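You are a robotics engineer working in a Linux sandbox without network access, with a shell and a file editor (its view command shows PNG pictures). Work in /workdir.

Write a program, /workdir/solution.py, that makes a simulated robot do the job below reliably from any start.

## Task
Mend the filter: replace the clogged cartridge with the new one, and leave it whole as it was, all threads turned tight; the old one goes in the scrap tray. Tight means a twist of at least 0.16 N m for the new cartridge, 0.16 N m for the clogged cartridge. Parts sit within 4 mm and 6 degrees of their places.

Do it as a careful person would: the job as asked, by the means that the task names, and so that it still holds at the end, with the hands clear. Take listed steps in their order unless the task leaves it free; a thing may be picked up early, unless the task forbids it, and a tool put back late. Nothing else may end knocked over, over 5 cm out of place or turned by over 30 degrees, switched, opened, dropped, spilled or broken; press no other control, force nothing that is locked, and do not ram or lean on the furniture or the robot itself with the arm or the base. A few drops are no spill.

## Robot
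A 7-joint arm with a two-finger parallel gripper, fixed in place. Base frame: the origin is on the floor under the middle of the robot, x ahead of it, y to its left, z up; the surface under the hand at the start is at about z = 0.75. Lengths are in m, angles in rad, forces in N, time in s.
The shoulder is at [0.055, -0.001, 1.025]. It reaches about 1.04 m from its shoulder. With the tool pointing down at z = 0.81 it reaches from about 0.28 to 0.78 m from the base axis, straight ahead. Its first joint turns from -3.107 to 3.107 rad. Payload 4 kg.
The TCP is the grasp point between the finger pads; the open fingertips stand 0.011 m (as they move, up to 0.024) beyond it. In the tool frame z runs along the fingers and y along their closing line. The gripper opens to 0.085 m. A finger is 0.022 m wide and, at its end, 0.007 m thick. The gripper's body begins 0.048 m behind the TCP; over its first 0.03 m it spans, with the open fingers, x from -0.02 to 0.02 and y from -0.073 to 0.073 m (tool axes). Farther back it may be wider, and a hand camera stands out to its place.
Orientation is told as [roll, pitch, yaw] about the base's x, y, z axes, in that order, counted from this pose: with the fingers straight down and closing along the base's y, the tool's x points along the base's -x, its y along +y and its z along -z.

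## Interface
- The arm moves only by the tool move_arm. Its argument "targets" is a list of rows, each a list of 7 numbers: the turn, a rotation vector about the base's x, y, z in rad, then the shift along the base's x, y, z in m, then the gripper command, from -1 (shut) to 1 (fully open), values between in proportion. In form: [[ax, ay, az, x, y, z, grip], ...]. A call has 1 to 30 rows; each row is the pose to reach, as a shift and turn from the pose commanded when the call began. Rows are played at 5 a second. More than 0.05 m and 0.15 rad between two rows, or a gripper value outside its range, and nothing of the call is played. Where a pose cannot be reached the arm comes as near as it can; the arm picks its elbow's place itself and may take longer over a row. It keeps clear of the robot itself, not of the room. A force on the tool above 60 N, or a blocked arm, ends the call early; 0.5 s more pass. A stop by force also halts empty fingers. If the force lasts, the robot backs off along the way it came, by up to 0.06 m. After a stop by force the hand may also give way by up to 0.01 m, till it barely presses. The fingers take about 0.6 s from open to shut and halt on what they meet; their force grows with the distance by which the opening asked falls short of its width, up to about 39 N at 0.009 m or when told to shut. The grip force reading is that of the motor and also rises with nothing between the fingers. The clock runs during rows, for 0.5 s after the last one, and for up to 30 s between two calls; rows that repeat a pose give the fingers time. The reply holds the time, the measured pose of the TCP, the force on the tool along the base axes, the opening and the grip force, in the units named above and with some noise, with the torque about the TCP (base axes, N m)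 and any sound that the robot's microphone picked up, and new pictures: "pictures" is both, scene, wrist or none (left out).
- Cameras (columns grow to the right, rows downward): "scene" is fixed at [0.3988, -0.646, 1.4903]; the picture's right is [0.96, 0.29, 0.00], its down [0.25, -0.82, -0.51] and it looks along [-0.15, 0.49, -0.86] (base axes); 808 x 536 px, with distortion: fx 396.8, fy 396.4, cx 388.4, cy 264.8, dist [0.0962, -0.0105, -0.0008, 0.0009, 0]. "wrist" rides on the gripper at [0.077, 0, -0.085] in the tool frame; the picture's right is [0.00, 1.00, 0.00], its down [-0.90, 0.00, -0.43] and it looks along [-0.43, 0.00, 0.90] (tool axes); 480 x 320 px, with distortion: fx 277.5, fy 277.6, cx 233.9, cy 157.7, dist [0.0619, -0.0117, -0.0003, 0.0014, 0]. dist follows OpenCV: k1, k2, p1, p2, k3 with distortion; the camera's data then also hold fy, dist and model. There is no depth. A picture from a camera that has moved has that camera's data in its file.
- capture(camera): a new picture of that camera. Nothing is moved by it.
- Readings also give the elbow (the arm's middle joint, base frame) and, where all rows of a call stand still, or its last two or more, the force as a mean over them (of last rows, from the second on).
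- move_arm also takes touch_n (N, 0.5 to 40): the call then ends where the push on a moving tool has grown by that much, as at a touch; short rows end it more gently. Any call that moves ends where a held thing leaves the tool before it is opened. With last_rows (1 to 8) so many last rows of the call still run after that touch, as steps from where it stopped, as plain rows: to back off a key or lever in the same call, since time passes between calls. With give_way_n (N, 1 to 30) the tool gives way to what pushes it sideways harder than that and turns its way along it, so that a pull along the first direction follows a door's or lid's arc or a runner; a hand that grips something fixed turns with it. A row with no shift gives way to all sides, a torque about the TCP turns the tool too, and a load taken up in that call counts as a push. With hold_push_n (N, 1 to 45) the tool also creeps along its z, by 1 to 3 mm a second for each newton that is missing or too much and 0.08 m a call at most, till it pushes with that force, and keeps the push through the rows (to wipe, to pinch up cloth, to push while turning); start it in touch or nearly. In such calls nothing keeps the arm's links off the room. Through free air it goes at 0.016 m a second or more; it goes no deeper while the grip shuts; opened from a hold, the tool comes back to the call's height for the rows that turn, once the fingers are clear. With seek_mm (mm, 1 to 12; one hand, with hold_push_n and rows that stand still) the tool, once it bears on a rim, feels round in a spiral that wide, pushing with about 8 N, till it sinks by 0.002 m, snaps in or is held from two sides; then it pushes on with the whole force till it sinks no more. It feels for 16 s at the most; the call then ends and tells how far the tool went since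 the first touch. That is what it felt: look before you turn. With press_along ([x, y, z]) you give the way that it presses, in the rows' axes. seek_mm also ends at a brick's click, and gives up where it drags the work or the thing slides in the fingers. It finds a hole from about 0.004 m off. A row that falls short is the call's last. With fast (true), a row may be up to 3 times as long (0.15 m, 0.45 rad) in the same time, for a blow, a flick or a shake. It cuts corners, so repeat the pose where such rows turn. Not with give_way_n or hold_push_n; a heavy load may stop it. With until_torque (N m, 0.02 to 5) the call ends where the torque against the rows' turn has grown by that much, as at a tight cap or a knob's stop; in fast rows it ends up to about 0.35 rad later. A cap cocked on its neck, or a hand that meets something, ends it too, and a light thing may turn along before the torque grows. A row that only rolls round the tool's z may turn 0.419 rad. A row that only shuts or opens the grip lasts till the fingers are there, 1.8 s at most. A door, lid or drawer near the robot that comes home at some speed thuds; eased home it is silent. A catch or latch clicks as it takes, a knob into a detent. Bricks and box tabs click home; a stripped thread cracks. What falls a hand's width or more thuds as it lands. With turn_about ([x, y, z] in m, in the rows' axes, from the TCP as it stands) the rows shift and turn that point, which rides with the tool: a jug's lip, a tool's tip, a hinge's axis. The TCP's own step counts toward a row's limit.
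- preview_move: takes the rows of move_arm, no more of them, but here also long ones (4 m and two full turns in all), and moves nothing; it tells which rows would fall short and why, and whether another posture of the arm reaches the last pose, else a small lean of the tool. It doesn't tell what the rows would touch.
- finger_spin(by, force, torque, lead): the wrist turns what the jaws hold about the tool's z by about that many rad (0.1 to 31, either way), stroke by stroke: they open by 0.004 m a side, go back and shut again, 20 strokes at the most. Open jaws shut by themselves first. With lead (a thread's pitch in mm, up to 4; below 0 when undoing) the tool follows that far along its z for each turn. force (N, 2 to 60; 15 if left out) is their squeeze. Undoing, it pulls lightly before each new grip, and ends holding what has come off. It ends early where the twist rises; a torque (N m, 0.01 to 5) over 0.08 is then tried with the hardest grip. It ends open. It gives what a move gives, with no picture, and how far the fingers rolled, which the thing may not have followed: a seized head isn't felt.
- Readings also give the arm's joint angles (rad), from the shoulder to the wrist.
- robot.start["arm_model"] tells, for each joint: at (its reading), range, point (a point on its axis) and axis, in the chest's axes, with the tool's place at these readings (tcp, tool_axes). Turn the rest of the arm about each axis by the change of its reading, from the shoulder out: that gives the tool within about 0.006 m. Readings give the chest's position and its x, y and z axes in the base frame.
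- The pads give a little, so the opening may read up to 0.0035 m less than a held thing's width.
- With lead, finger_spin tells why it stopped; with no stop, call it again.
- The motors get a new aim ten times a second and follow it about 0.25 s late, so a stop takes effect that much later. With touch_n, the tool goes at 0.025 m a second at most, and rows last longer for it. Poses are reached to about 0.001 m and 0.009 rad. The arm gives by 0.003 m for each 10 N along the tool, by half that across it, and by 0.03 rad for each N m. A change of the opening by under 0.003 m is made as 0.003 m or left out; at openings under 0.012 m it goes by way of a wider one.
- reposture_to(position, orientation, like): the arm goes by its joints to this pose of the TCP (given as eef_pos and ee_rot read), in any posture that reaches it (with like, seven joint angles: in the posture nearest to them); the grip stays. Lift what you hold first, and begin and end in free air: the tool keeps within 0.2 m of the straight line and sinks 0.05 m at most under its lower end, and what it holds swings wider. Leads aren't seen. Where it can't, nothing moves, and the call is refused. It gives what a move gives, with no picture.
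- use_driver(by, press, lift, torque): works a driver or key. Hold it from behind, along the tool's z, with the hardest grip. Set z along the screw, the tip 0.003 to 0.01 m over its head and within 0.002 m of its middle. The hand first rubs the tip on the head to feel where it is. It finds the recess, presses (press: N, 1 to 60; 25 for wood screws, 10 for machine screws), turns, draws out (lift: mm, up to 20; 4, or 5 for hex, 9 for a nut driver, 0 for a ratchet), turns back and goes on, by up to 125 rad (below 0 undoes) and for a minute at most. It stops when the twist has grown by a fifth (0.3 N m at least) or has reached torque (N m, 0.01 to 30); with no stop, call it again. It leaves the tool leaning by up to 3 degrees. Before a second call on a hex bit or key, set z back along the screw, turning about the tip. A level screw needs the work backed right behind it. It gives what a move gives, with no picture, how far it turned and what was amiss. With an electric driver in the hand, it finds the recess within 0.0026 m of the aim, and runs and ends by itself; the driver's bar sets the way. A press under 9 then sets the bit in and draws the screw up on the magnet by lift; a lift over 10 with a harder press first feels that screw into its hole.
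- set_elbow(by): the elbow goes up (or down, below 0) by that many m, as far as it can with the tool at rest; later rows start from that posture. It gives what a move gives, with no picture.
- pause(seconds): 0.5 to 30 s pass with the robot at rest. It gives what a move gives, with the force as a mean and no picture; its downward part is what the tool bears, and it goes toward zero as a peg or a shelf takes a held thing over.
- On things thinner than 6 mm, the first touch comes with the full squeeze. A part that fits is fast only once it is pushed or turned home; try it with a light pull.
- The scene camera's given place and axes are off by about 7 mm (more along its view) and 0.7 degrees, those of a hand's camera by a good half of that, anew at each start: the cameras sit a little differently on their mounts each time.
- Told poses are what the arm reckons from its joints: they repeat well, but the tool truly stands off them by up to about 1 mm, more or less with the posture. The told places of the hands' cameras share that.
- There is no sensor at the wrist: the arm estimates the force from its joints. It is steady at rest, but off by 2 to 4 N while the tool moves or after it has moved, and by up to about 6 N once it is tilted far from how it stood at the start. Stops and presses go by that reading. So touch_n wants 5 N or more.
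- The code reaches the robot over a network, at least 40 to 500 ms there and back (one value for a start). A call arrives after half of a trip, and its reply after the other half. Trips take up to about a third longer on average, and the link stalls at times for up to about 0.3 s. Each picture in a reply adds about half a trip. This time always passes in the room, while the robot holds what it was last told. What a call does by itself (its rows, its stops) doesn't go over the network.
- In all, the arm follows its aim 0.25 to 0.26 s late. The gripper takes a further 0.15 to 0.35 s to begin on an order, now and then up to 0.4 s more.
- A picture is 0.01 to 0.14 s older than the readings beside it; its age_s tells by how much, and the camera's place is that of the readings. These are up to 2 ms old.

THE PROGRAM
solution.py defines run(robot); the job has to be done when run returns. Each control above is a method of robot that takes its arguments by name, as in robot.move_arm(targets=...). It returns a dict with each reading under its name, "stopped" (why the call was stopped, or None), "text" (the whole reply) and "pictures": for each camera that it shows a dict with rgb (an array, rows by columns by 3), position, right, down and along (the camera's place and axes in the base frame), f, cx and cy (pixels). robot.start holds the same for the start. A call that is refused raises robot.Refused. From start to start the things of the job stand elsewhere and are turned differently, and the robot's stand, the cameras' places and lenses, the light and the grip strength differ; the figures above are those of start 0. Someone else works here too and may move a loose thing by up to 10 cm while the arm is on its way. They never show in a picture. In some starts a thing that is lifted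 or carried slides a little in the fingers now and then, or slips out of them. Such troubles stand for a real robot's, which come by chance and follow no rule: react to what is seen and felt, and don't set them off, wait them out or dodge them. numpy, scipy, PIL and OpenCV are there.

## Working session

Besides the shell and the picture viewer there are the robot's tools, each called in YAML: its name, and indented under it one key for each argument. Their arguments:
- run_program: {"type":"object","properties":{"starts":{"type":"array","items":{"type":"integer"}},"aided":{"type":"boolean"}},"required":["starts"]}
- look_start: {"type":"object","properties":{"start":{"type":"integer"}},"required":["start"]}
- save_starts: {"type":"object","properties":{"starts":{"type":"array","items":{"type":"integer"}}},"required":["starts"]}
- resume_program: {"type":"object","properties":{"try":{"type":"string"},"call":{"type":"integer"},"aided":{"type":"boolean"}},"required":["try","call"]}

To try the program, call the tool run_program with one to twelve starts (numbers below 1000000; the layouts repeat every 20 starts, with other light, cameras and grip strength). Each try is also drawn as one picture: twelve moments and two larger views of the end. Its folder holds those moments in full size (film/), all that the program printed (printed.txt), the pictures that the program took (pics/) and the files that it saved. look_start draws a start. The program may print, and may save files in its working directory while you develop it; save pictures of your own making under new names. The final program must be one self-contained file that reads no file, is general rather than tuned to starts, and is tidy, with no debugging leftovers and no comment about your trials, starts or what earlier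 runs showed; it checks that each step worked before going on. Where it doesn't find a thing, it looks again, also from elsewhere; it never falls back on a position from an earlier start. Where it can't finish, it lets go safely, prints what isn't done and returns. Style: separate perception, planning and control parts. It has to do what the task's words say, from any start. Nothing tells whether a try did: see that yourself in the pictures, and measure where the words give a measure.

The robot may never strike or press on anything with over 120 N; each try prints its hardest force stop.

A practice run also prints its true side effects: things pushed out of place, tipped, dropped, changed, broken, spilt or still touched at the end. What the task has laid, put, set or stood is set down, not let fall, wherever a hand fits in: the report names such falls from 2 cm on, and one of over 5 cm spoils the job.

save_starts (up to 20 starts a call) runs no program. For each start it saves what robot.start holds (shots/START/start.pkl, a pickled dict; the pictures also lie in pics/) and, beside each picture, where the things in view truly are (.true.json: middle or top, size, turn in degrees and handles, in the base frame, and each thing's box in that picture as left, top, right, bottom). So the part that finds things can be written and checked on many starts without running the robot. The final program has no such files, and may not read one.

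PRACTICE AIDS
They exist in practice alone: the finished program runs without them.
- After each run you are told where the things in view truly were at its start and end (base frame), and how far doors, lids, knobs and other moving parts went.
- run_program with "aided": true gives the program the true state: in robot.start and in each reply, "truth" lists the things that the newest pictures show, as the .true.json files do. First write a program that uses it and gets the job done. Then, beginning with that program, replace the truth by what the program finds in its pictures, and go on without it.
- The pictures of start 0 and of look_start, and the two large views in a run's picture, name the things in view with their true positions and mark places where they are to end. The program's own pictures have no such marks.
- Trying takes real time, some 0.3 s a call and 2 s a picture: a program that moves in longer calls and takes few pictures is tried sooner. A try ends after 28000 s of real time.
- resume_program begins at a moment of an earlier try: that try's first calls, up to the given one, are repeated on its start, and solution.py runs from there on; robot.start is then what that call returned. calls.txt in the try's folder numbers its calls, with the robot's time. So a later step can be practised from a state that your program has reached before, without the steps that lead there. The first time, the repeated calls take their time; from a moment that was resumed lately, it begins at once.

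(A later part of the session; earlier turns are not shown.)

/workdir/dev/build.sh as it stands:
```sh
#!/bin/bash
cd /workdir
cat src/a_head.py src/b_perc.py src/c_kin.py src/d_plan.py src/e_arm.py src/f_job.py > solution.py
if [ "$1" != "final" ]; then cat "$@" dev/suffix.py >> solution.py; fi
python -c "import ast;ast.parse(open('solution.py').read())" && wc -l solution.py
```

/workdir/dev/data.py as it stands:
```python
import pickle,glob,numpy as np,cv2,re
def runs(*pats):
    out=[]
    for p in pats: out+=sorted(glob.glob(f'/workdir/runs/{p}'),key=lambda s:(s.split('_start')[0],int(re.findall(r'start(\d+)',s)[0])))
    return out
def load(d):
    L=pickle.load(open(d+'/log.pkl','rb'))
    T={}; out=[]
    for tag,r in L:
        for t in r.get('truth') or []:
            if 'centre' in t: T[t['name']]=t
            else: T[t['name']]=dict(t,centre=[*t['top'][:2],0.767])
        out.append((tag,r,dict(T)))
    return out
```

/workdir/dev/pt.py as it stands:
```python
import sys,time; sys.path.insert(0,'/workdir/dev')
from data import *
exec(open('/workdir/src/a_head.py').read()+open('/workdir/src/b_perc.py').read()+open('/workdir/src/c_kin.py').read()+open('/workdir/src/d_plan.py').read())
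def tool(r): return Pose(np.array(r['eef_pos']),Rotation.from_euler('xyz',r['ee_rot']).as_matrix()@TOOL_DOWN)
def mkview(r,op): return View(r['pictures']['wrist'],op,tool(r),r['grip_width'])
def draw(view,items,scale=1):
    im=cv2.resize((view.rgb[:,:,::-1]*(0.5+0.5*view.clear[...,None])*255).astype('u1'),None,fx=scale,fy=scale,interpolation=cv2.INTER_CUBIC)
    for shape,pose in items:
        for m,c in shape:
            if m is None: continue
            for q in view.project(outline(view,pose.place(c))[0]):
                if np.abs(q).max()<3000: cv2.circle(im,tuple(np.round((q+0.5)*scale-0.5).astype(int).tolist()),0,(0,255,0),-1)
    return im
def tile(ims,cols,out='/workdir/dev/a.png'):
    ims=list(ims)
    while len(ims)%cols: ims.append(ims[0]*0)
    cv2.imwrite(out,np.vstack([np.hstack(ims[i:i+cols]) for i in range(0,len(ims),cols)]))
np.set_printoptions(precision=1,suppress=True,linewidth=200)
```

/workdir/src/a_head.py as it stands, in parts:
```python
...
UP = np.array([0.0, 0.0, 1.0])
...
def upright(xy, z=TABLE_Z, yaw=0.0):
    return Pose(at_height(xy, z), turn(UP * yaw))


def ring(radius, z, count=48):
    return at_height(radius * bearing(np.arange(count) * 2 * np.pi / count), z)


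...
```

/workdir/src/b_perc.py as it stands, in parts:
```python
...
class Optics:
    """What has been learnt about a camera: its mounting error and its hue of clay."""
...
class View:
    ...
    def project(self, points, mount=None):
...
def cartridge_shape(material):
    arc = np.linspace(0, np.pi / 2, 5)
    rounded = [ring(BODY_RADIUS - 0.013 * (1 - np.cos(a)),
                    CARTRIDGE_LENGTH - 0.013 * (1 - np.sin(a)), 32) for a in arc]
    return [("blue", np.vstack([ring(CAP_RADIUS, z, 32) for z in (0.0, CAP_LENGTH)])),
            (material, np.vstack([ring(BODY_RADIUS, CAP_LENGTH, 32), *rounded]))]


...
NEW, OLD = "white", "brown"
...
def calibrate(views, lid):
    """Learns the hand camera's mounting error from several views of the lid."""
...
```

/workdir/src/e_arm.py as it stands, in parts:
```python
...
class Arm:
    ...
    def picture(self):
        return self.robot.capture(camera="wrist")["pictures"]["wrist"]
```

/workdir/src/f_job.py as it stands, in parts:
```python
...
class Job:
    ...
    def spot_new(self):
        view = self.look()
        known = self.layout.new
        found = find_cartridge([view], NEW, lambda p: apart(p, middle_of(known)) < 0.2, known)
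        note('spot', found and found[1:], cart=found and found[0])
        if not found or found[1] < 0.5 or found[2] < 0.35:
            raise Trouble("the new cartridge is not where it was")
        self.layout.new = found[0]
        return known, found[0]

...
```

```bash
cd /workdir && cat runs/009_start8/notes.txt && cat > dev/lg.py <<'EOF'
import pickle,sys,numpy as np
L=pickle.load(open(sys.argv[1]+'/log2.pkl','rb'))
a=int(sys.argv[2]) if len(sys.argv)>2 else 0; b=int(sys.argv[3]) if len(sys.argv)>3 else 10**6
names=sys.argv[4:]
for i,(tag,name,kw,r) in list(enumerate(L))[a:b]:
    keys=['time','eef_pos','ee_rot','force','torque','grip_width','grip_force','stopped']
    skip={'joint angles','elbow','chest position','chest axes','text','truth','pictures','wrist','scene','taken','arm_model','mean force'}
    print(i,'/'.join(tag.split('/')[-3:]),name if name!='move_arm' else len(kw['targets']),' '.join(f'{k}={v}' for k,v in r.items() if k not in skip and v is not None).replace(', ',',').replace('eef_pos','p').replace('ee_rot','r').replace('grip_','g').replace('force','f').replace('torque','t'))
    for t in r.get('truth',[]) or []:
        if any(n in t['name'] for n in names) and 'centre' in t: print('        ',t['name'],t['centre'],t['yaw'],t['tilt'],t['foot_top_z'])
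EOF
cat > dev/sh.py <<'EOF'
import pickle,sys,numpy as np,cv2
# sh.py RUN cols scale first last : wrist pictures of calls in the range
L=pickle.load(open(sys.argv[1]+'/log2.pkl','rb')); cols=int(sys.argv[2]); sc=float(sys.argv[3])
a=int(sys.argv[4]) if len(sys.argv)>4 else 0; b=int(sys.argv[5]) if len(sys.argv)>5 else 10**6
ims=[]
for i,(tag,name,kw,r) in list(enumerate(L))[a:b]:
    if 'wrist' in r['pictures']:
        im=cv2.resize(cv2.imdecode(r['pictures']['wrist']['rgb'],1)[:,:,::-1],None,fx=sc,fy=sc,interpolation=cv2.INTER_CUBIC if sc>1 else cv2.INTER_AREA)
        cv2.putText(im,'%d %s'%(i,'/'.join(tag.split('/')[-3:-1])),(4,14),0,0.45,(0,255,0),1); ims.append(im)
while len(ims)%cols: ims.append(ims[0]*0)
cv2.imwrite('/workdir/dev/a.png',np.vstack([np.hstack(ims[i:i+cols]) for i in range(0,len(ims),cols)]))
EOF
python dev/lg.py runs/009_start8 17 99 new; python dev/sh.py runs/009_start8 3 1 17
```

```text
16 grasp 0.0749 52 0.072
19 spot 0.772 0.815 cart_err[1.5,-0.8,0.0] tilt 92/92
21 touched False [0.5,-0.4,0.3]
24 held 0.935 cart_err[0.9,-1.2,0.4] tilt 91/92 before_err[0.4,-0.1,0.8] tilt 92/92
27 down True [-0.2,-0.1,1.3]
30 spot 0.735 0.179 cart_err[0.8,-1.6,0.5] tilt 0/0
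17 stand_new/pick_lying/set_opening 3 time=34.4 p=[0.2722,-0.3822,1.0129] r=[-0.002,-0.002,0.522] f=[-1.7,0.2,0.3] t=[0.02,0.0,0.22] gwidth=0.072 gf=0.0 joints allow a turn about the tool's z of=[2.443,-5.585]
         new cartridge [0.176, -0.59, 0.776] 20.0 92 [0.747, 0.804]
18 pick_lying/travel/move 16 time=38.2 p=[0.2267,-0.5723,0.8314] r=[0.0,0.696,0.347] f=[1.3,-1.0,0.8] t=[0.24,0.39,0.19] gwidth=0.072 gf=0.1 joints allow a turn about the tool's z of=[1.92,-5.411]
         new cartridge [0.176, -0.59, 0.776] 20.0 92 [0.747, 0.804]
19 pick_lying/spot_new/look capture 
         new cartridge [0.176, -0.59, 0.776] 20.0 92 [0.747, 0.804]
20 stand_new/pick_lying/move 5 time=40.3 p=[0.2062,-0.5799,0.8047] r=[0.0,0.696,0.347] f=[1.3,-0.3,0.1] t=[0.02,0.38,0.29] gwidth=0.072 gf=0.1 joints allow a turn about the tool's z of=[1.92,-5.411]
         new cartridge [0.176, -0.59, 0.776] 20.0 92 [0.747, 0.804]
21 stand_new/pick_lying/feel_towards 11 time=43.1 p=[0.186,-0.5883,0.778] r=[0.0,0.696,0.347] f=[1.8,0.6,0.6] t=[0.06,0.34,0.28] gwidth=0.072 gf=0.1 joints allow a turn about the tool's z of=[1.92,-5.411]
         new cartridge [0.176, -0.59, 0.776] 20.0 92 [0.747, 0.804]
22 stand_new/pick_lying/set_opening 3 time=44.9 p=[0.1861,-0.5883,0.778] r=[-0.005,0.702,0.349] f=[0.7,-0.3,-1.1] t=[0.03,0.28,0.27] gwidth=0.0492 gf=34.5 joints allow a turn about the tool's z of=[1.92,-5.411]
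         new cartridge [0.177, -0.591, 0.776] -3.0 92 [0.747, 0.805]
23 stand_new/pick_lying/move 5 time=46.6 p=[0.1864,-0.5882,0.7895] r=[-0.005,0.702,0.349] f=[0.8,0.4,-1.9] t=[0.04,0.23,0.21] gwidth=0.0492 gf=34.5 joints allow a turn about the tool's z of=[1.92,-5.411]
         new cartridge [0.178, -0.591, 0.787] -3.0 92 [0.758, 0.816]
24 pick_lying/measure_held/look capture 
         new cartridge [0.178, -0.591, 0.787] -4.0 92 [0.758, 0.816]
25 set_down/travel/move 30 time=53.6 p=[0.3462,-0.4651,1.0194] r=[0.712,-0.105,2.655] f=[0.9,-0.2,-1.9] t=[0.21,0.37,0.03] gwidth=0.0492 gf=34.6 joints allow a turn about the tool's z of=[4.363,-3.316]
         new cartridge [0.348, -0.472, 1.013] 10.0 56 [0.952, 1.075]
26 set_down/travel/move 24 time=59.1 p=[0.4686,-0.3723,0.8268] r=[0.002,-0.88,-1.832] f=[0.5,-1.1,-2.0] t=[0.22,0.23,0.28] gwidth=0.0492 gf=34.6 joints allow a turn about the tool's z of=[5.585,-2.443]
         new cartridge [0.468, -0.374, 0.817] 76.0 1 [0.763, 0.872]
27 stand_new/set_down/feel_towards 14 stopped=stopped in row 10: the f on the tool changed by as much as was asked; the commanded pose now lies on the row's line,as far along as the tool got time=61.8 p=[0.4678,-0.3724,0.8132] r=[0.004,-0.883,-1.834] f=[-0.2,-0.1,0.5] t=[0.25,0.33,0.36] gwidth=0.0492 gf=34.6 joints allow a turn about the tool's z of=[5.585,-2.443] stopped in row 10=the f on the tool changed by as much as was asked; the commanded pose now lies on the row's line,as far along as the tool got
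         new cartridge [0.467, -0.374, 0.804] 76.0 1 [0.75, 0.858]
28 stand_new/set_opening 3 time=63.7 p=[0.4678,-0.3724,0.8133] r=[0.004,-0.883,-1.834] f=[0.2,0.0,0.3] t=[0.29,0.32,0.34] gwidth=0.0724 gf=0.0 joints allow a turn about the tool's z of=[5.585,-2.443]
         new cartridge [0.467, -0.373, 0.803] 76.0 0 [0.75, 0.857]
29 stand_new/move 6 time=65.6 p=[0.4803,-0.3277,0.8513] r=[0.003,-0.881,-1.834] f=[1.1,0.4,0.6] t=[-0.03,0.48,0.16] gwidth=0.0724 gf=0.1 joints allow a turn about the tool's z of=[5.585,-2.443]
         new cartridge [0.467, -0.373, 0.803] 76.0 0 [0.75, 0.857]
30 stand_new/spot_new/look capture 
         new cartridge [0.467, -0.373, 0.803] 76.0 0 [0.75, 0.857]
```

View /workdir/dev/a.png

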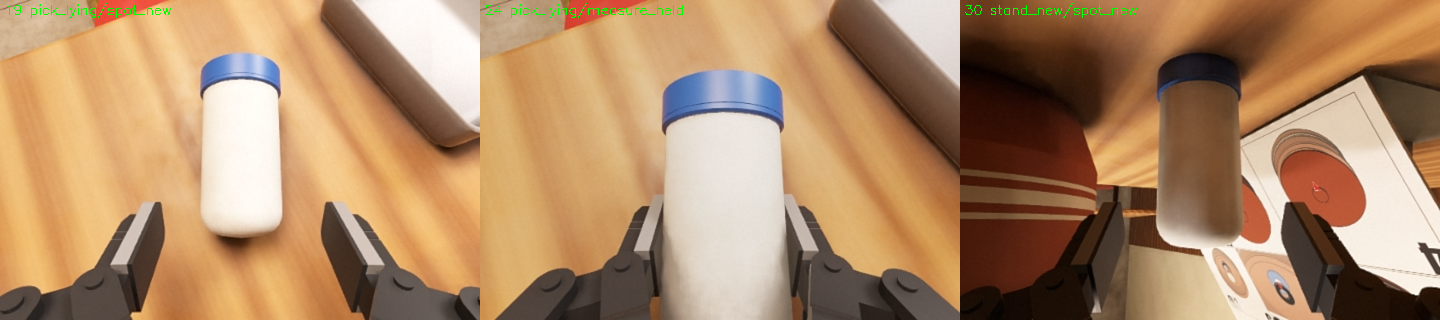

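```bash
cd /workdir && sed -i 's/or found\[2\] < 0.35:/or found[2] < 0.1:/' src/f_job.py && sed -i "s/'mean force'}/'mean force',\"joints allow a turn about the tool's z of\"}/; s/if k not in skip and v is not None/if k not in skip and v is not None and not k.startswith('stopped in')/; s/{k}={v}/{k}={str(v)[:70]}/" dev/lg.py && dev/build.sh /dev/null
```

```text
1355 solution.py
```

run_program:
  starts: [8]
  aided: true

```text
start 8: the program ran to its end; ended at 331 s after 97 calls; force stops 0; side effects: none; picture: runs/010_start8/film.png
truly, at the start (base frame, m): clay filter pot middle [0.285, -0.373, 0.82], turned 176.0 degrees; clay filter lid middle [0.285, -0.373, 0.908], turned 176.0 degrees; new cartridge middle [0.176, -0.59, 0.776], turned 20.0 degrees; scrap tray top [0.026, -0.477, 0.754], turned -127.0 degrees; scrap tray middle [0.026, -0.477, 0.767], turned -127.0 degrees
truly, at the end (base frame, m): clay filter pot middle [0.293, -0.37, 0.82], turned 177.0 degrees; clay filter lid middle [0.294, -0.37, 0.908], turned 177.0 degrees; clogged cartridge middle [0.031, -0.478, 0.807], turned 143.0 degrees; scrap tray top [0.026, -0.477, 0.754], turned -127.0 degrees; leaflet middle [0.515, -0.615, 0.883], turned -127.0 degrees; scrap tray middle [0.026, -0.477, 0.767], turned -127.0 degrees
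```

```bash
cd /workdir && cat runs/010_start8/notes.txt; python dev/lg.py runs/010_start8 44 99 pot new | cut -c1-330; python dev/sh.py runs/010_start8 4 0.9 31
```

```text
16 grasp 0.076 52 0.072
19 spot 0.722 0.826 cart_err[0.1,-1.0,0.0] tilt 92/92
21 touched False [0.2,0.6,-0.0]
24 held 0.935 cart_err[0.7,-1.3,-0.4] tilt 91/92 before_err[0.3,-0.1,0.2] tilt 92/92
27 down True [0.0,0.3,0.8]
30 spot 0.824 0.233 cart_err[0.8,-1.1,0.5] tilt 0/0
33 lid 0.981 lid_err[1.3,-1.0]
35 touched False [-0.2,0.2,-0.2]
40 down True [0.1,0.2,-0.4]
45 pot 0.265 pot_err[15.5,-0.2]
47 touched False [-0.3,0.1,-0.1]
50 spin -13.1 None [292.0,-369.6,870.1] [-0.8,2.7,-1000.0]
51 spin -9.6 it has come off its thread and is still held [291.4,-369.9,877.6] [0.6,1.9,-1000.0]
58 down True [-0.6,-0.2,-73.2]
66 spot 0.916 0.593 cart_err[1.4,-1.7,0.5] tilt 0/0
68 touched False [-0.6,0.1,0.1]
71 held 0.812 cart_err[1.1,-0.9,0.7] tilt 6/0 before_err[0.6,-1.3,-0.2] tilt 0/0
78 stud True [-0.5,-0.4,12.3]
80 spin 3.67 ['time: 301.4', 'eef_pos: [0.3056, -0.3814, 0.8828]'] the force on the tool changed by as much as was asked; the commanded pose is now the measured one [2.3,-3.3,26.5]
86 lid 0.991 lid_err[1.7,-0.4]
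88 touched False [-0.1,-0.3,-0.2]
94 down True [-1.0,0.6,4.3]
44 look_from/travel/move 14 time=93.2 p=[0.2857,-0.3743,1.0067] r=[0.005,-0.002,2.124] f=[-0.2,-0.1,0.1] t=[-0.17,0.09,-0.18] gwidth=0.0852 gf=0.1
         clay filter pot [0.285, -0.373, 0.82] 176.0 0 [0.75, 0.89]
         new cartridge [0.187, -0.594, 0.803] 15.0 0 [0.75, 0.857]
45 hover/look_from/look capture 
         clay filter pot [0.285, -0.373, 0.82] 176.0 0 [0.75, 0.89]
         new cartridge [0.187, -0.594, 0.803] 15.0 0 [0.75, 0.857]
46 remove_old/grip_from_above/move 8 time=95.7 p=[0.3014,-0.3729,0.9013] r=[0.005,-0.002,2.124] f=[0.2,-0.4,0.6] t=[0.06,0.18,0.18] gwidth=0.0852 gf=0.0
         clay filter pot [0.285, -0.373, 0.82] 176.0 0 [0.75, 0.89]
         new cartridge [0.187, -0.594, 0.803] 15.0 0 [0.75, 0.857]
47 remove_old/grip_from_above/feel_towards 13 time=98.9 p=[0.3002,-0.3731,0.8609] r=[0.005,-0.002,2.124] f=[0.6,0.0,1.1] t=[-0.13,0.23,0.34] gwidth=0.0852 gf=0.0
         clay filter pot [0.285, -0.373, 0.82] 176.0 0 [0.75, 0.89]
         new cartridge [0.187, -0.594, 0.803] 15.0 0 [0.75, 0.857]
48 remove_old/grip_from_above/set_opening 3 time=100.8 p=[0.2965,-0.3766,0.8652] r=[0.014,0.0,2.119] f=[-5.3,-4.1,7.6] t=[0.01,0.31,0.02] gwidth=0.0492 gf=34.4
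         clay filter pot [0.292, -0.37, 0.82] 176.0 0 [0.75, 0.89]
         new cartridge [0.187, -0.594, 0.803] 15.0 0 [0.75, 0.857]
49 remove_old/look capture 
         clay filter pot [0.292, -0.37, 0.82] 176.0 0 [0.75, 0.89]
         new cartridge [0.187, -0.594, 0.803] 15.0 0 [0.75, 0.857]
50 remove_old/spin finger_spin time=172.9 p=[0.292,-0.3696,0.8701] r=[0.002,0.002,-0.507] f=[-1.3,-0.2,0.2] t=[0.05,0.0,0.13] gwidth=0.0732 gf=0.1 fingers rolled=-13.107 strokes=6
         clay filter pot [0.292, -0.37, 0.82] 177.0 0 [0.75, 0.89]
         new cartridge [0.187, -0.594, 0.803] 15.0 0 [0.75, 0.857]
51 remove_old/spin finger_spin stopped=it has come off its thread and is still held time=227.3 p=[0.2914,-0.3699,0.8776] r=[0.002,0.0,-0.331] f=[0.1,-2.1,-2.5] t=[0.19,0.0,0.05] gwidth=0.0492 gf=34.7 fingers rolled=-9.599 strokes=4
         clay filter pot [0.292, -0.37, 0.82] 176.0 0 [0.75, 0.89]
         new cartridge [0.187, -0.594, 0.803] 15.0 0 [0.75, 0.857]
52 remove_old/look capture 
         clay filter pot [0.292, -0.37, 0.82] 176.0 0 [0.75, 0.89]
         new cartridge [0.187, -0.594, 0.803] 15.0 0 [0.75, 0.857]
53 remove_old/move 10 time=230.2 p=[0.2912,-0.3696,1.0283] r=[0.002,0.0,-0.33] f=[0.3,-1.8,-2.0] t=[0.11,0.07,0.19] gwidth=0.0492 gf=33.8
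         clay filter pot [0.292, -0.37, 0.82] 176.0 0 [0.75, 0.89]
         new cartridge [0.187, -0.594, 0.803] 15.0 0 [0.75, 0.857]
54 look_from/travel/move 25 time=235.9 p=[0.1306,-0.4375,1.0284] r=[-0.004,-0.003,-3.079] f=[-0.9,-2.1,-1.4] t=[0.31,0.0,0.24] gwidth=0.0492 gf=35.1
         clay filter pot [0.292, -0.37, 0.82] 176.0 0 [0.75, 0.89]
         new cartridge [0.187, -0.594, 0.803] 15.0 0 [0.75, 0.857]
55 look_from/travel/move 20 time=240.6 p=[0.0318,-0.4785,0.9244] r=[0.007,0.0,1.519] f=[-1.3,-1.1,-1.6] t=[0.11,-0.04,0.2] gwidth=0.0492 gf=34.8
         clay filter pot [0.292, -0.37, 0.82] 176.0 0 [0.75, 0.89]
         new cartridge [0.187, -0.594, 0.803] 15.0 0 [0.75, 0.857]
56 remove_old/look_from/look capture 
         clay filter pot [0.292, -0.37, 0.82] 176.0 0 [0.75, 0.89]
         new cartridge [0.187, -0.594, 0.803] 15.0 0 [0.75, 0.857]
57 remove_old/move 6 time=242.7 p=[0.0323,-0.4771,0.8586] r=[0.0,0.002,1.519] f=[-0.6,-1.4,-2.2] t=[0.05,0.07,0.01] gwidth=0.0492 gf=34.8
         clay filter pot [0.292, -0.37, 0.82] 176.0 0 [0.75, 0.89]
         new cartridge [0.187, -0.594, 0.803] 15.0 0 [0.75, 0.857]
58 remove_old/feel_towards 15 stopped=stopped in row 7: the f on the tool changed by as much as was aske time=244.8 p=[0.0314,-0.4783,0.8508] r=[0.0,0.002,1.519] f=[-0.3,-2.7,-1.8] t=[0.28,0.02,0.01] gwidth=0.0492 gf=34.1
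         clay filter pot [0.292, -0.37, 0.82] 176.0 0 [0.75, 0.89]
         new cartridge [0.187, -0.594, 0.803] 15.0 0 [0.75, 0.857]
59 remove_old/set_opening 3 time=246.4 p=[0.0314,-0.4784,0.851] r=[0.0,0.002,1.527] f=[-0.1,-1.9,0.3] t=[0.19,0.09,0.08] gwidth=0.0852 gf=0.0
         clay filter pot [0.292, -0.37, 0.82] 176.0 0 [0.75, 0.89]
         new cartridge [0.187, -0.594, 0.803] 15.0 0 [0.75, 0.857]
60 remove_old/move 7 time=248.4 p=[0.0314,-0.4781,0.9505] r=[0.0,0.002,1.527] f=[-0.8,-1.0,0.8] t=[0.12,-0.05,0.05] gwidth=0.0852 gf=0.0
         clay filter pot [0.292, -0.37, 0.82] 176.0 0 [0.75, 0.89]
         new cartridge [0.187, -0.594, 0.803] 15.0 0 [0.75, 0.857]
61 remove_old/look capture 
         clay filter pot [0.292, -0.37, 0.82] 176.0 0 [0.75, 0.89]
         new cartridge [0.187, -0.594, 0.803] 15.0 0 [0.75, 0.857]
62 look_from/travel/move 13 time=251.9 p=[0.3011,-0.3732,0.947] r=[0.0,-0.004,2.15] f=[-0.6,-1.1,-0.1] t=[0.18,0.13,0.14] gwidth=0.0852 gf=0.0
         clay filter pot [0.292, -0.37, 0.82] 176.0 0 [0.75, 0.89]
         new cartridge [0.187, -0.594, 0.803] 15.0 0 [0.75, 0.857]
63 hover/look_from/look capture 
         clay filter pot [0.292, -0.37, 0.82] 176.0 0 [0.75, 0.89]
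         new cartridge [0.187, -0.594, 0.803] 15.0 0 [0.75, 0.857]
64 look_from/travel/move 13 time=255.4 p=[0.1873,-0.5951,0.9156] r=[-0.004,0.002,1.794] f=[0.4,-1.4,0.6] t=[0.19,0.23,0.2] gwidth=0.0852 gf=0.0
         clay filter pot [0.292, -0.37, 0.82] 176.0 0 [0.75, 0.89]
         new cartridge [0.187, -0.594, 0.803] 15.0 0 [0.75, 0.857]
65 hover/look_from/look capture 
         clay filter pot [0.292, -0.37, 0.82] 176.0 0 [0.75, 0.89]
         new cartridge [0.187, -0.594, 0.803] 15.0 0 [0.75, 0.857]
66 fit_new/spot_new/look capture 
         clay filter pot [0.292, -0.37, 0.82] 176.0 0 [0.75, 0.89]
         new cartridge [0.187, -0.594, 0.803] 15.0 0 [0.75, 0.857]
67 fit_new/grip_from_above/move 4 time=257.5 p=[0.1892,-0.5956,0.8765] r=[-0.004,0.002,1.794] f=[-0.4,-0.6,0.7] t=[0.02,0.2,0.16] gwidth=0.0852 gf=0.0
         clay filter pot [0.292, -0.37, 0.82] 176.0 0 [0.75, 0.89]
         new cartridge [0.187, -0.594, 0.803] 15.0 0 [0.75, 0.857]
68 fit_new/grip_from_above/feel_towards 13 time=260.8 p=[0.1878,-0.5956,0.8361] r=[-0.004,0.002,1.794] f=[-1.3,-1.0,0.1] t=[0.13,-0.1,0.13] gwidth=0.0852 gf=0.0
         clay filter pot [0.292, -0.37, 0.82] 176.0 0 [0.75, 0.89]
         new cartridge [0.187, -0.594, 0.803] 15.0 0 [0.75, 0.857]
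69 fit_new/grip_from_above/set_opening 3 time=262.8 p=[0.1883,-0.5956,0.8365] r=[-0.003,0.004,1.787] f=[-0.7,0.2,2.1] t=[0.01,-0.04,0.11] gwidth=0.0492 gf=34.0
         clay filter pot [0.292, -0.37, 0.82] 176.0 0 [0.75, 0.89]
         new cartridge [0.188, -0.594, 0.803] 15.0 0 [0.75, 0.857]
70 fit_new/move 4 time=264.2 p=[0.1875,-0.5953,0.8508] r=[-0.005,0.002,1.787] f=[0.2,-0.2,-1.6] t=[-0.15,0.08,0.1] gwidth=0.0492 gf=33.3
         clay filter pot [0.292, -0.37, 0.82] 176.0 0 [0.75, 0.89]
         new cartridge [0.187, -0.594, 0.818] 15.0 0 [0.764, 0.871]
71 fit_new/measure_held/look capture 
         clay filter pot [0.292, -0.37, 0.82] 176.0 0 [0.75, 0.89]
         new cartridge [0.187, -0.594, 0.818] 15.0 0 [0.764, 0.871]
72 look_from/travel/move 18 time=268.7 p=[0.3008,-0.3737,1.0064] r=[0.0,0.0,2.156] f=[0.1,-0.5,-1.8] t=[-0.1,0.14,0.08] gwidth=0.0492 gf=34.4
         clay filter pot [0.292, -0.37, 0.82] 176.0 0 [0.75, 0.89]
         new cartridge [0.3, -0.372, 0.973] 36.0 0 [0.92, 1.027]
73 fit_new/look_from/look capture 
         clay filter pot [0.292, -0.37, 0.82] 176.0 0 [0.75, 0.89]
         new cartridge [0.3, -0.372, 0.973] 36.0 0 [0.92, 1.027]
74 fit_new/move 8 time=271.2 p=[0.3038,-0.3777,0.906] r=[0.0,-0.002,2.156] f=[-0.9,-0.6,-0.9] t=[0.01,0.05,0.02] gwidth=0.0492 gf=33.1
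         clay filter pot [0.292, -0.37, 0.82] 176.0 0 [0.75, 0.89]
         new cartridge [0.303, -0.376, 0.873] 36.0 0 [0.819, 0.927]
75 fit_new/look capture 
         clay filter pot [0.292, -0.37, 0.82] 176.0 0 [0.75, 0.89]
         new cartridge [0.303, -0.376, 0.873] 36.0 0 [0.82, 0.927]
76 fit_new/move 5 time=273.0 p=[0.3028,-0.3782,0.8812] r=[0.0,0.0,2.147] f=[-0.1,-1.2,-0.9] t=[0.08,0.1,0.2] gwidth=0.0492 gf=34.1
         clay filter pot [0.292, -0.37, 0.82] 176.0 0 [0.75, 0.89]
         new cartridge [0.302, -0.377, 0.848] 35.0 0 [0.795, 0.902]
77 fit_new/look capture 
         clay filter pot [0.292, -0.37, 0.82] 176.0 0 [0.75, 0.89]
         new cartridge [0.302, -0.377, 0.849] 35.0 0 [0.795, 0.902]
78 fit_new/feel_towards 16 stopped=stopped in row 10: the f on the tool changed by as much as was ask time=275.8 p=[0.3028,-0.3785,0.8686] r=[0.0,0.0,2.147] f=[0.4,0.0,-2.0] t=[-0.02,0.19,0.01] gwidth=0.0492 gf=34.2
         clay filter pot [0.292, -0.37, 0.82] 176.0 0 [0.75, 0.89]
         new cartridge [0.302, -0.377, 0.836] 35.0 0 [0.782, 0.889]
79 fit_new/look capture 
         clay filter pot [0.292, -0.37, 0.82] 176.0 0 [0.75, 0.89]
         new cartridge [0.302, -0.377, 0.836] 35.0 0 [0.782, 0.889]
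80 fit_new/screw/spin finger_spin stopped=the f on the tool changed by as much as was asked; the commanded p time=301.4 p=[0.3056,-0.3814,0.8828] r=[-0.021,0.021,1.63] f=[-1.6,-0.7,1.6] t=[0.33,0.03,0.06] gwidth=0.0856 gf=0.2 fingers rolled=3.665 strokes=2
         clay filter pot [0.293, -0.37, 0.82] 177.0 0 [0.75, 0.89]
         new cartridge [0.333, -0.379, 0.822] -161.0 34 [0.759, 0.886]
81 fit_new/screw/look capture 
         clay filter pot [0.293, -0.37, 0.82] 177.0 0 [0.75, 0.89]
         new cartridge [0.333, -0.379, 0.822] -161.0 34 [0.759, 0.886]
82 fit_new/screw/set_opening 3 time=302.8 p=[0.3059,-0.3812,0.8828] r=[-0.019,0.021,1.63] f=[-1.6,-0.8,1.9] t=[0.32,0.0,0.06] gwidth=0.0856 gf=1.0
         clay filter pot [0.293, -0.37, 0.82] 177.0 0 [0.75, 0.89]
         new cartridge [0.333, -0.379, 0.822] -161.0 34 [0.759, 0.886]
83 fit_new/screw/move 10 time=305.4 p=[0.3059,-0.3803,1.0319] r=[-0.017,0.021,1.63] f=[0.3,-1.0,0.5] t=[0.19,0.08,0.02] gwidth=0.0852 gf=0.1
         clay filter pot [0.293, -0.37, 0.82] 177.0 0 [0.75, 0.89]
         new cartridge [0.333, -0.379, 0.822] -162.0 34 [0.759, 0.885]
84 fit_new/screw/look capture 
         clay filter pot [0.293, -0.37, 0.82] 177.0 0 [0.75, 0.89]
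         new cartridge [0.333, -0.379, 0.822] -162.0 34 [0.759, 0.885]
85 look_from/travel/move 15 time=309.3 p=[0.3768,-0.1645,0.8921] r=[0.0,0.0,2.368] f=[0.6,-1.2,-0.3] t=[0.12,0.1,0.06] gwidth=0.0852 gf=0.0
         clay filter pot [0.293, -0.37, 0.82] 177.0 0 [0.75, 0.89]
         new cartridge [0.333, -0.379, 0.822] -162.0 34 [0.759, 0.885]
86 hover/look_from/look capture 
         clay filter pot [0.293, -0.37, 0.82] 177.0 0 [0.75, 0.89]
         new cartridge [0.333, -0.379, 0.822] -162.0 34 [0.759, 0.885]
87 lift_lid/grip_from_above/move 5 time=311.3 p=[0.3763,-0.1633,0.8422] r=[0.0,0.0,2.368] f=[1.1,-0.3,0.7] t=[0.12,0.38,0.19] gwidth=0.0852 gf=0.0
         clay filter pot [0.293, -0.37, 0.82] 177.0 0 [0.75, 0.89]
         new cartridge [0.333, -0.379, 0.822] -162.0 34 [0.759, 0.885]
88 lift_lid/grip_from_above/feel_towards 13 time=314.5 p=[0.3766,-0.1637,0.8018] r=[0.0,0.0,2.368] f=[-0.8,-1.5,-0.1] t=[0.16,0.19,0.11] gwidth=0.0852 gf=0.0
         clay filter pot [0.293, -0.37, 0.82] 177.0 0 [0.75, 0.89]
         new cartridge [0.333, -0.379, 0.822] -162.0 34 [0.759, 0.885]
89 lift_lid/grip_from_above/set_opening 3 time=316.6 p=[0.3767,-0.1641,0.8019] r=[0.0,0.0,2.368] f=[0.6,-1.0,0.5] t=[-0.39,0.41,0.24] gwidth=0.0356 gf=34.5
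         clay filter pot [0.293, -0.37, 0.82] 177.0 0 [0.75, 0.89]
         new cartridge [0.333, -0.379, 0.822] -162.0 34 [0.759, 0.885]
90 close_filter/lift_lid/move 6 time=318.4 p=[0.377,-0.1639,0.8272] r=[0.0,0.0,2.368] f=[0.0,-0.8,-5.8] t=[0.02,0.12,0.15] gwidth=0.0356 gf=35.0
         clay filter pot [0.293, -0.37, 0.82] 177.0 0 [0.75, 0.89]
         new cartridge [0.333, -0.379, 0.822] -162.0 34 [0.759, 0.885]
91 close_filter/lift_lid/look capture 
         clay filter pot [0.293, -0.37, 0.82] 177.0 0 [0.75, 0.89]
         new cartridge [0.333, -0.379, 0.822] -162.0 34 [0.759, 0.885]
92 close_filter/travel/move 16 time=322.5 p=[0.3003,-0.3732,0.959] r=[0.0,0.0,2.368] f=[-0.8,-1.4,-5.4] t=[0.09,-0.14,0.16] gwidth=0.0356 gf=35.2
         clay filter pot [0.293, -0.37, 0.82] 177.0 0 [0.75, 0.89]
         new cartridge [0.333, -0.379, 0.822] -162.0 34 [0.759, 0.885]
93 close_filter/look capture 
         clay filter pot [0.293, -0.37, 0.82] 177.0 0 [0.75, 0.89]
         new cartridge [0.333, -0.379, 0.822] -162.0 34 [0.759, 0.885]
94 close_filter/feel_towards 19 stopped=stopped in row 14: the f on the tool changed by as much as was ask time=326.1 p=[0.2994,-0.3733,0.9382] r=[0.0,0.0,2.37] f=[-2.3,0.1,-4.4] t=[0.18,-0.09,0.3] gwidth=0.0356 gf=34.9
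         clay filter pot [0.293, -0.37, 0.82] 177.0 0 [0.75, 0.89]
         new cartridge [0.333, -0.379, 0.822] -162.0 34 [0.759, 0.885]
95 close_filter/set_opening 3 time=328.1 p=[0.3005,-0.3743,0.9372] r=[0.0,-0.004,2.372] f=[-0.4,-0.5,0.8] t=[-0.01,0.08,0.17] gwidth=0.0852 gf=0.0
         clay filter pot [0.293, -0.37, 0.82] 177.0 0 [0.75, 0.89]
         new cartridge [0.333, -0.379, 0.822] -162.0 34 [0.759, 0.885]
96 close_filter/move 8 time=330.4 p=[0.3001,-0.3738,1.0577] r=[0.0,-0.004,2.372] f=[-1.3,-0.7,-0.4] t=[-0.12,0.06,0.19] gwidth=0.0852 gf=0.1
         clay filter pot [0.293, -0.37, 0.82] 177.0 0 [0.75, 0.89]
         new cartridge [0.333, -0.379, 0.822] -162.0 34 [0.759, 0.885]
97 close_filter/look capture 
         clay filter pot [0.293, -0.37, 0.82] 177.0 0 [0.75, 0.89]
         new cartridge [0.333, -0.379, 0.822] -162.0 34 [0.759, 0.885]
```

View /workdir/dev/a.png

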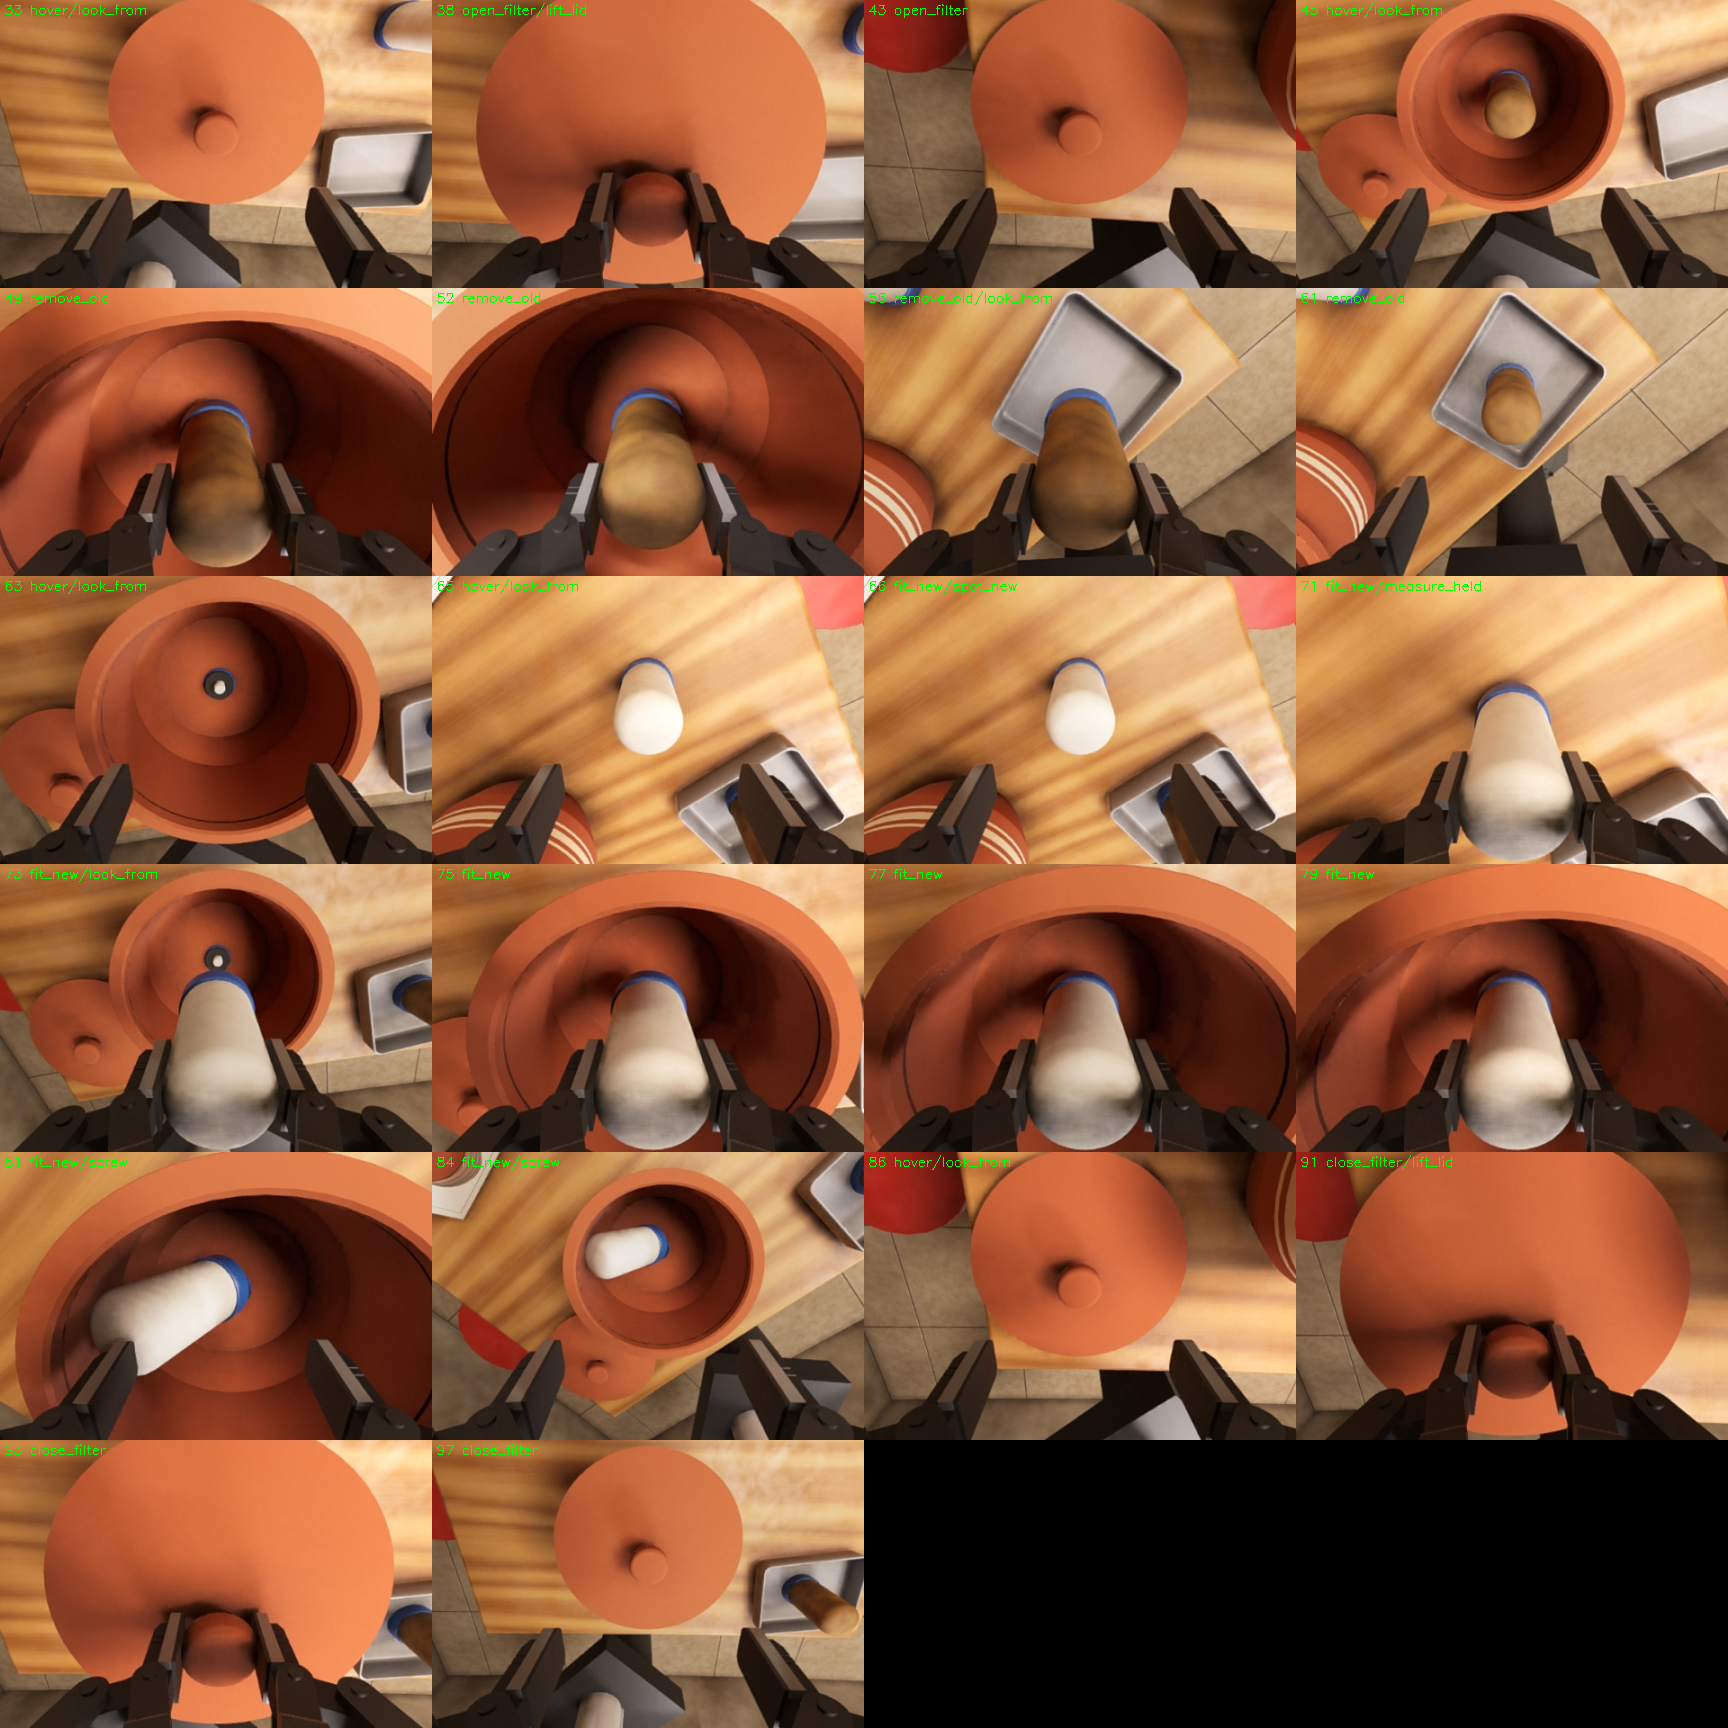

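```bash
cd /workdir/dev && cat >> pt.py <<'EOF'
def load2(d):
    L=pickle.load(open(d+'/log2.pkl','rb')); T={}; out=[]; last=None
    for tag,name,kw,r in L:
        for t in r.get('truth') or []:
            if 'centre' in t: T[t['name']]=t
        if 'eef_pos' in r: last=r
        r=dict(r)
        for k in ('eef_pos','ee_rot','grip_width'): r[k]=last[k]
        r['pictures']={c:dict(p,rgb=cv2.imdecode(p['rgb'],1)) for c,p in r['pictures'].items()}
        out.append((tag,r,dict(T)))
    return out
def calib(L):
    op=Optics(np.zeros(6)); S=[(r,T) for tag,r,T in L if tag.endswith('survey') and r['pictures']]
    calibrate([mkview(r,op) for r,T in S],upright(S[-1][1]['clay filter lid']['centre'],0.882))
    return op
def crop(view,items,centre,scale=4,w=480,h=480):
    im=draw(view,items,scale); q=(view.project(np.asarray(centre,float))*scale).astype(int)
    im=cv2.copyMakeBorder(im,1000,1000,1000,1000,0); return im[q[1]+1000-h//2:q[1]+1000+h//2,q[0]+1000-w//2:q[0]+1000+w//2]
EOF
cat > t6.py <<'EOF'
from pt import *
L=load2('/workdir/runs/010_start8'); op=calib(L); print(op)
ims=[]
def cart(t): return upright(t['centre'],t['centre'][2]-0.0535)
r,T=L[71][1:]; v=mkview(r,op); c=cart(T['new cartridge']); ims.append(crop(v,[(cartridge_shape(NEW),c)],c.p+UP*0.08,2.5,560,560))
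r,T=L[52][1:]; v=mkview(r,op); c=cart(T['clogged cartridge']); ims.append(crop(v,[(cartridge_shape(NEW),c)],c.p+UP*0.08,2.5,560,560))
r,T=L[45][1:]; v=mkview(r,op); c=cart(T['clogged cartridge']); ims.append(crop(v,[(cartridge_shape(NEW),c),([('',ring(q,0.14,96)) for q in (0.097,0.085)],upright(c.p))],c.p+UP*0.1,2,560,560))
for i in (63,73):
    r,T=L[i][1:]; v=mkview(r,op); c=upright(T['clay filter pot']['centre']); ims.append(crop(v,[([('',ring(0.016,0.021)),('',ring(0.005,0.032))],c)],c.p+UP*0.02,10,560,560))
r,T=L[63][1:]; v=mkview(r,op); ims.append(crop(v,[([('',ring(q,0.14,96)) for q in (0.097,0.085)],c)],c.p+UP*0.14,1.6,560,560))
tile(ims,3)
EOF
python t6.py
```

```text
Optics(mount=array([-0., -0., -0., -0.,  0.,  0.]), clay_hue=19.355194091796875)
```

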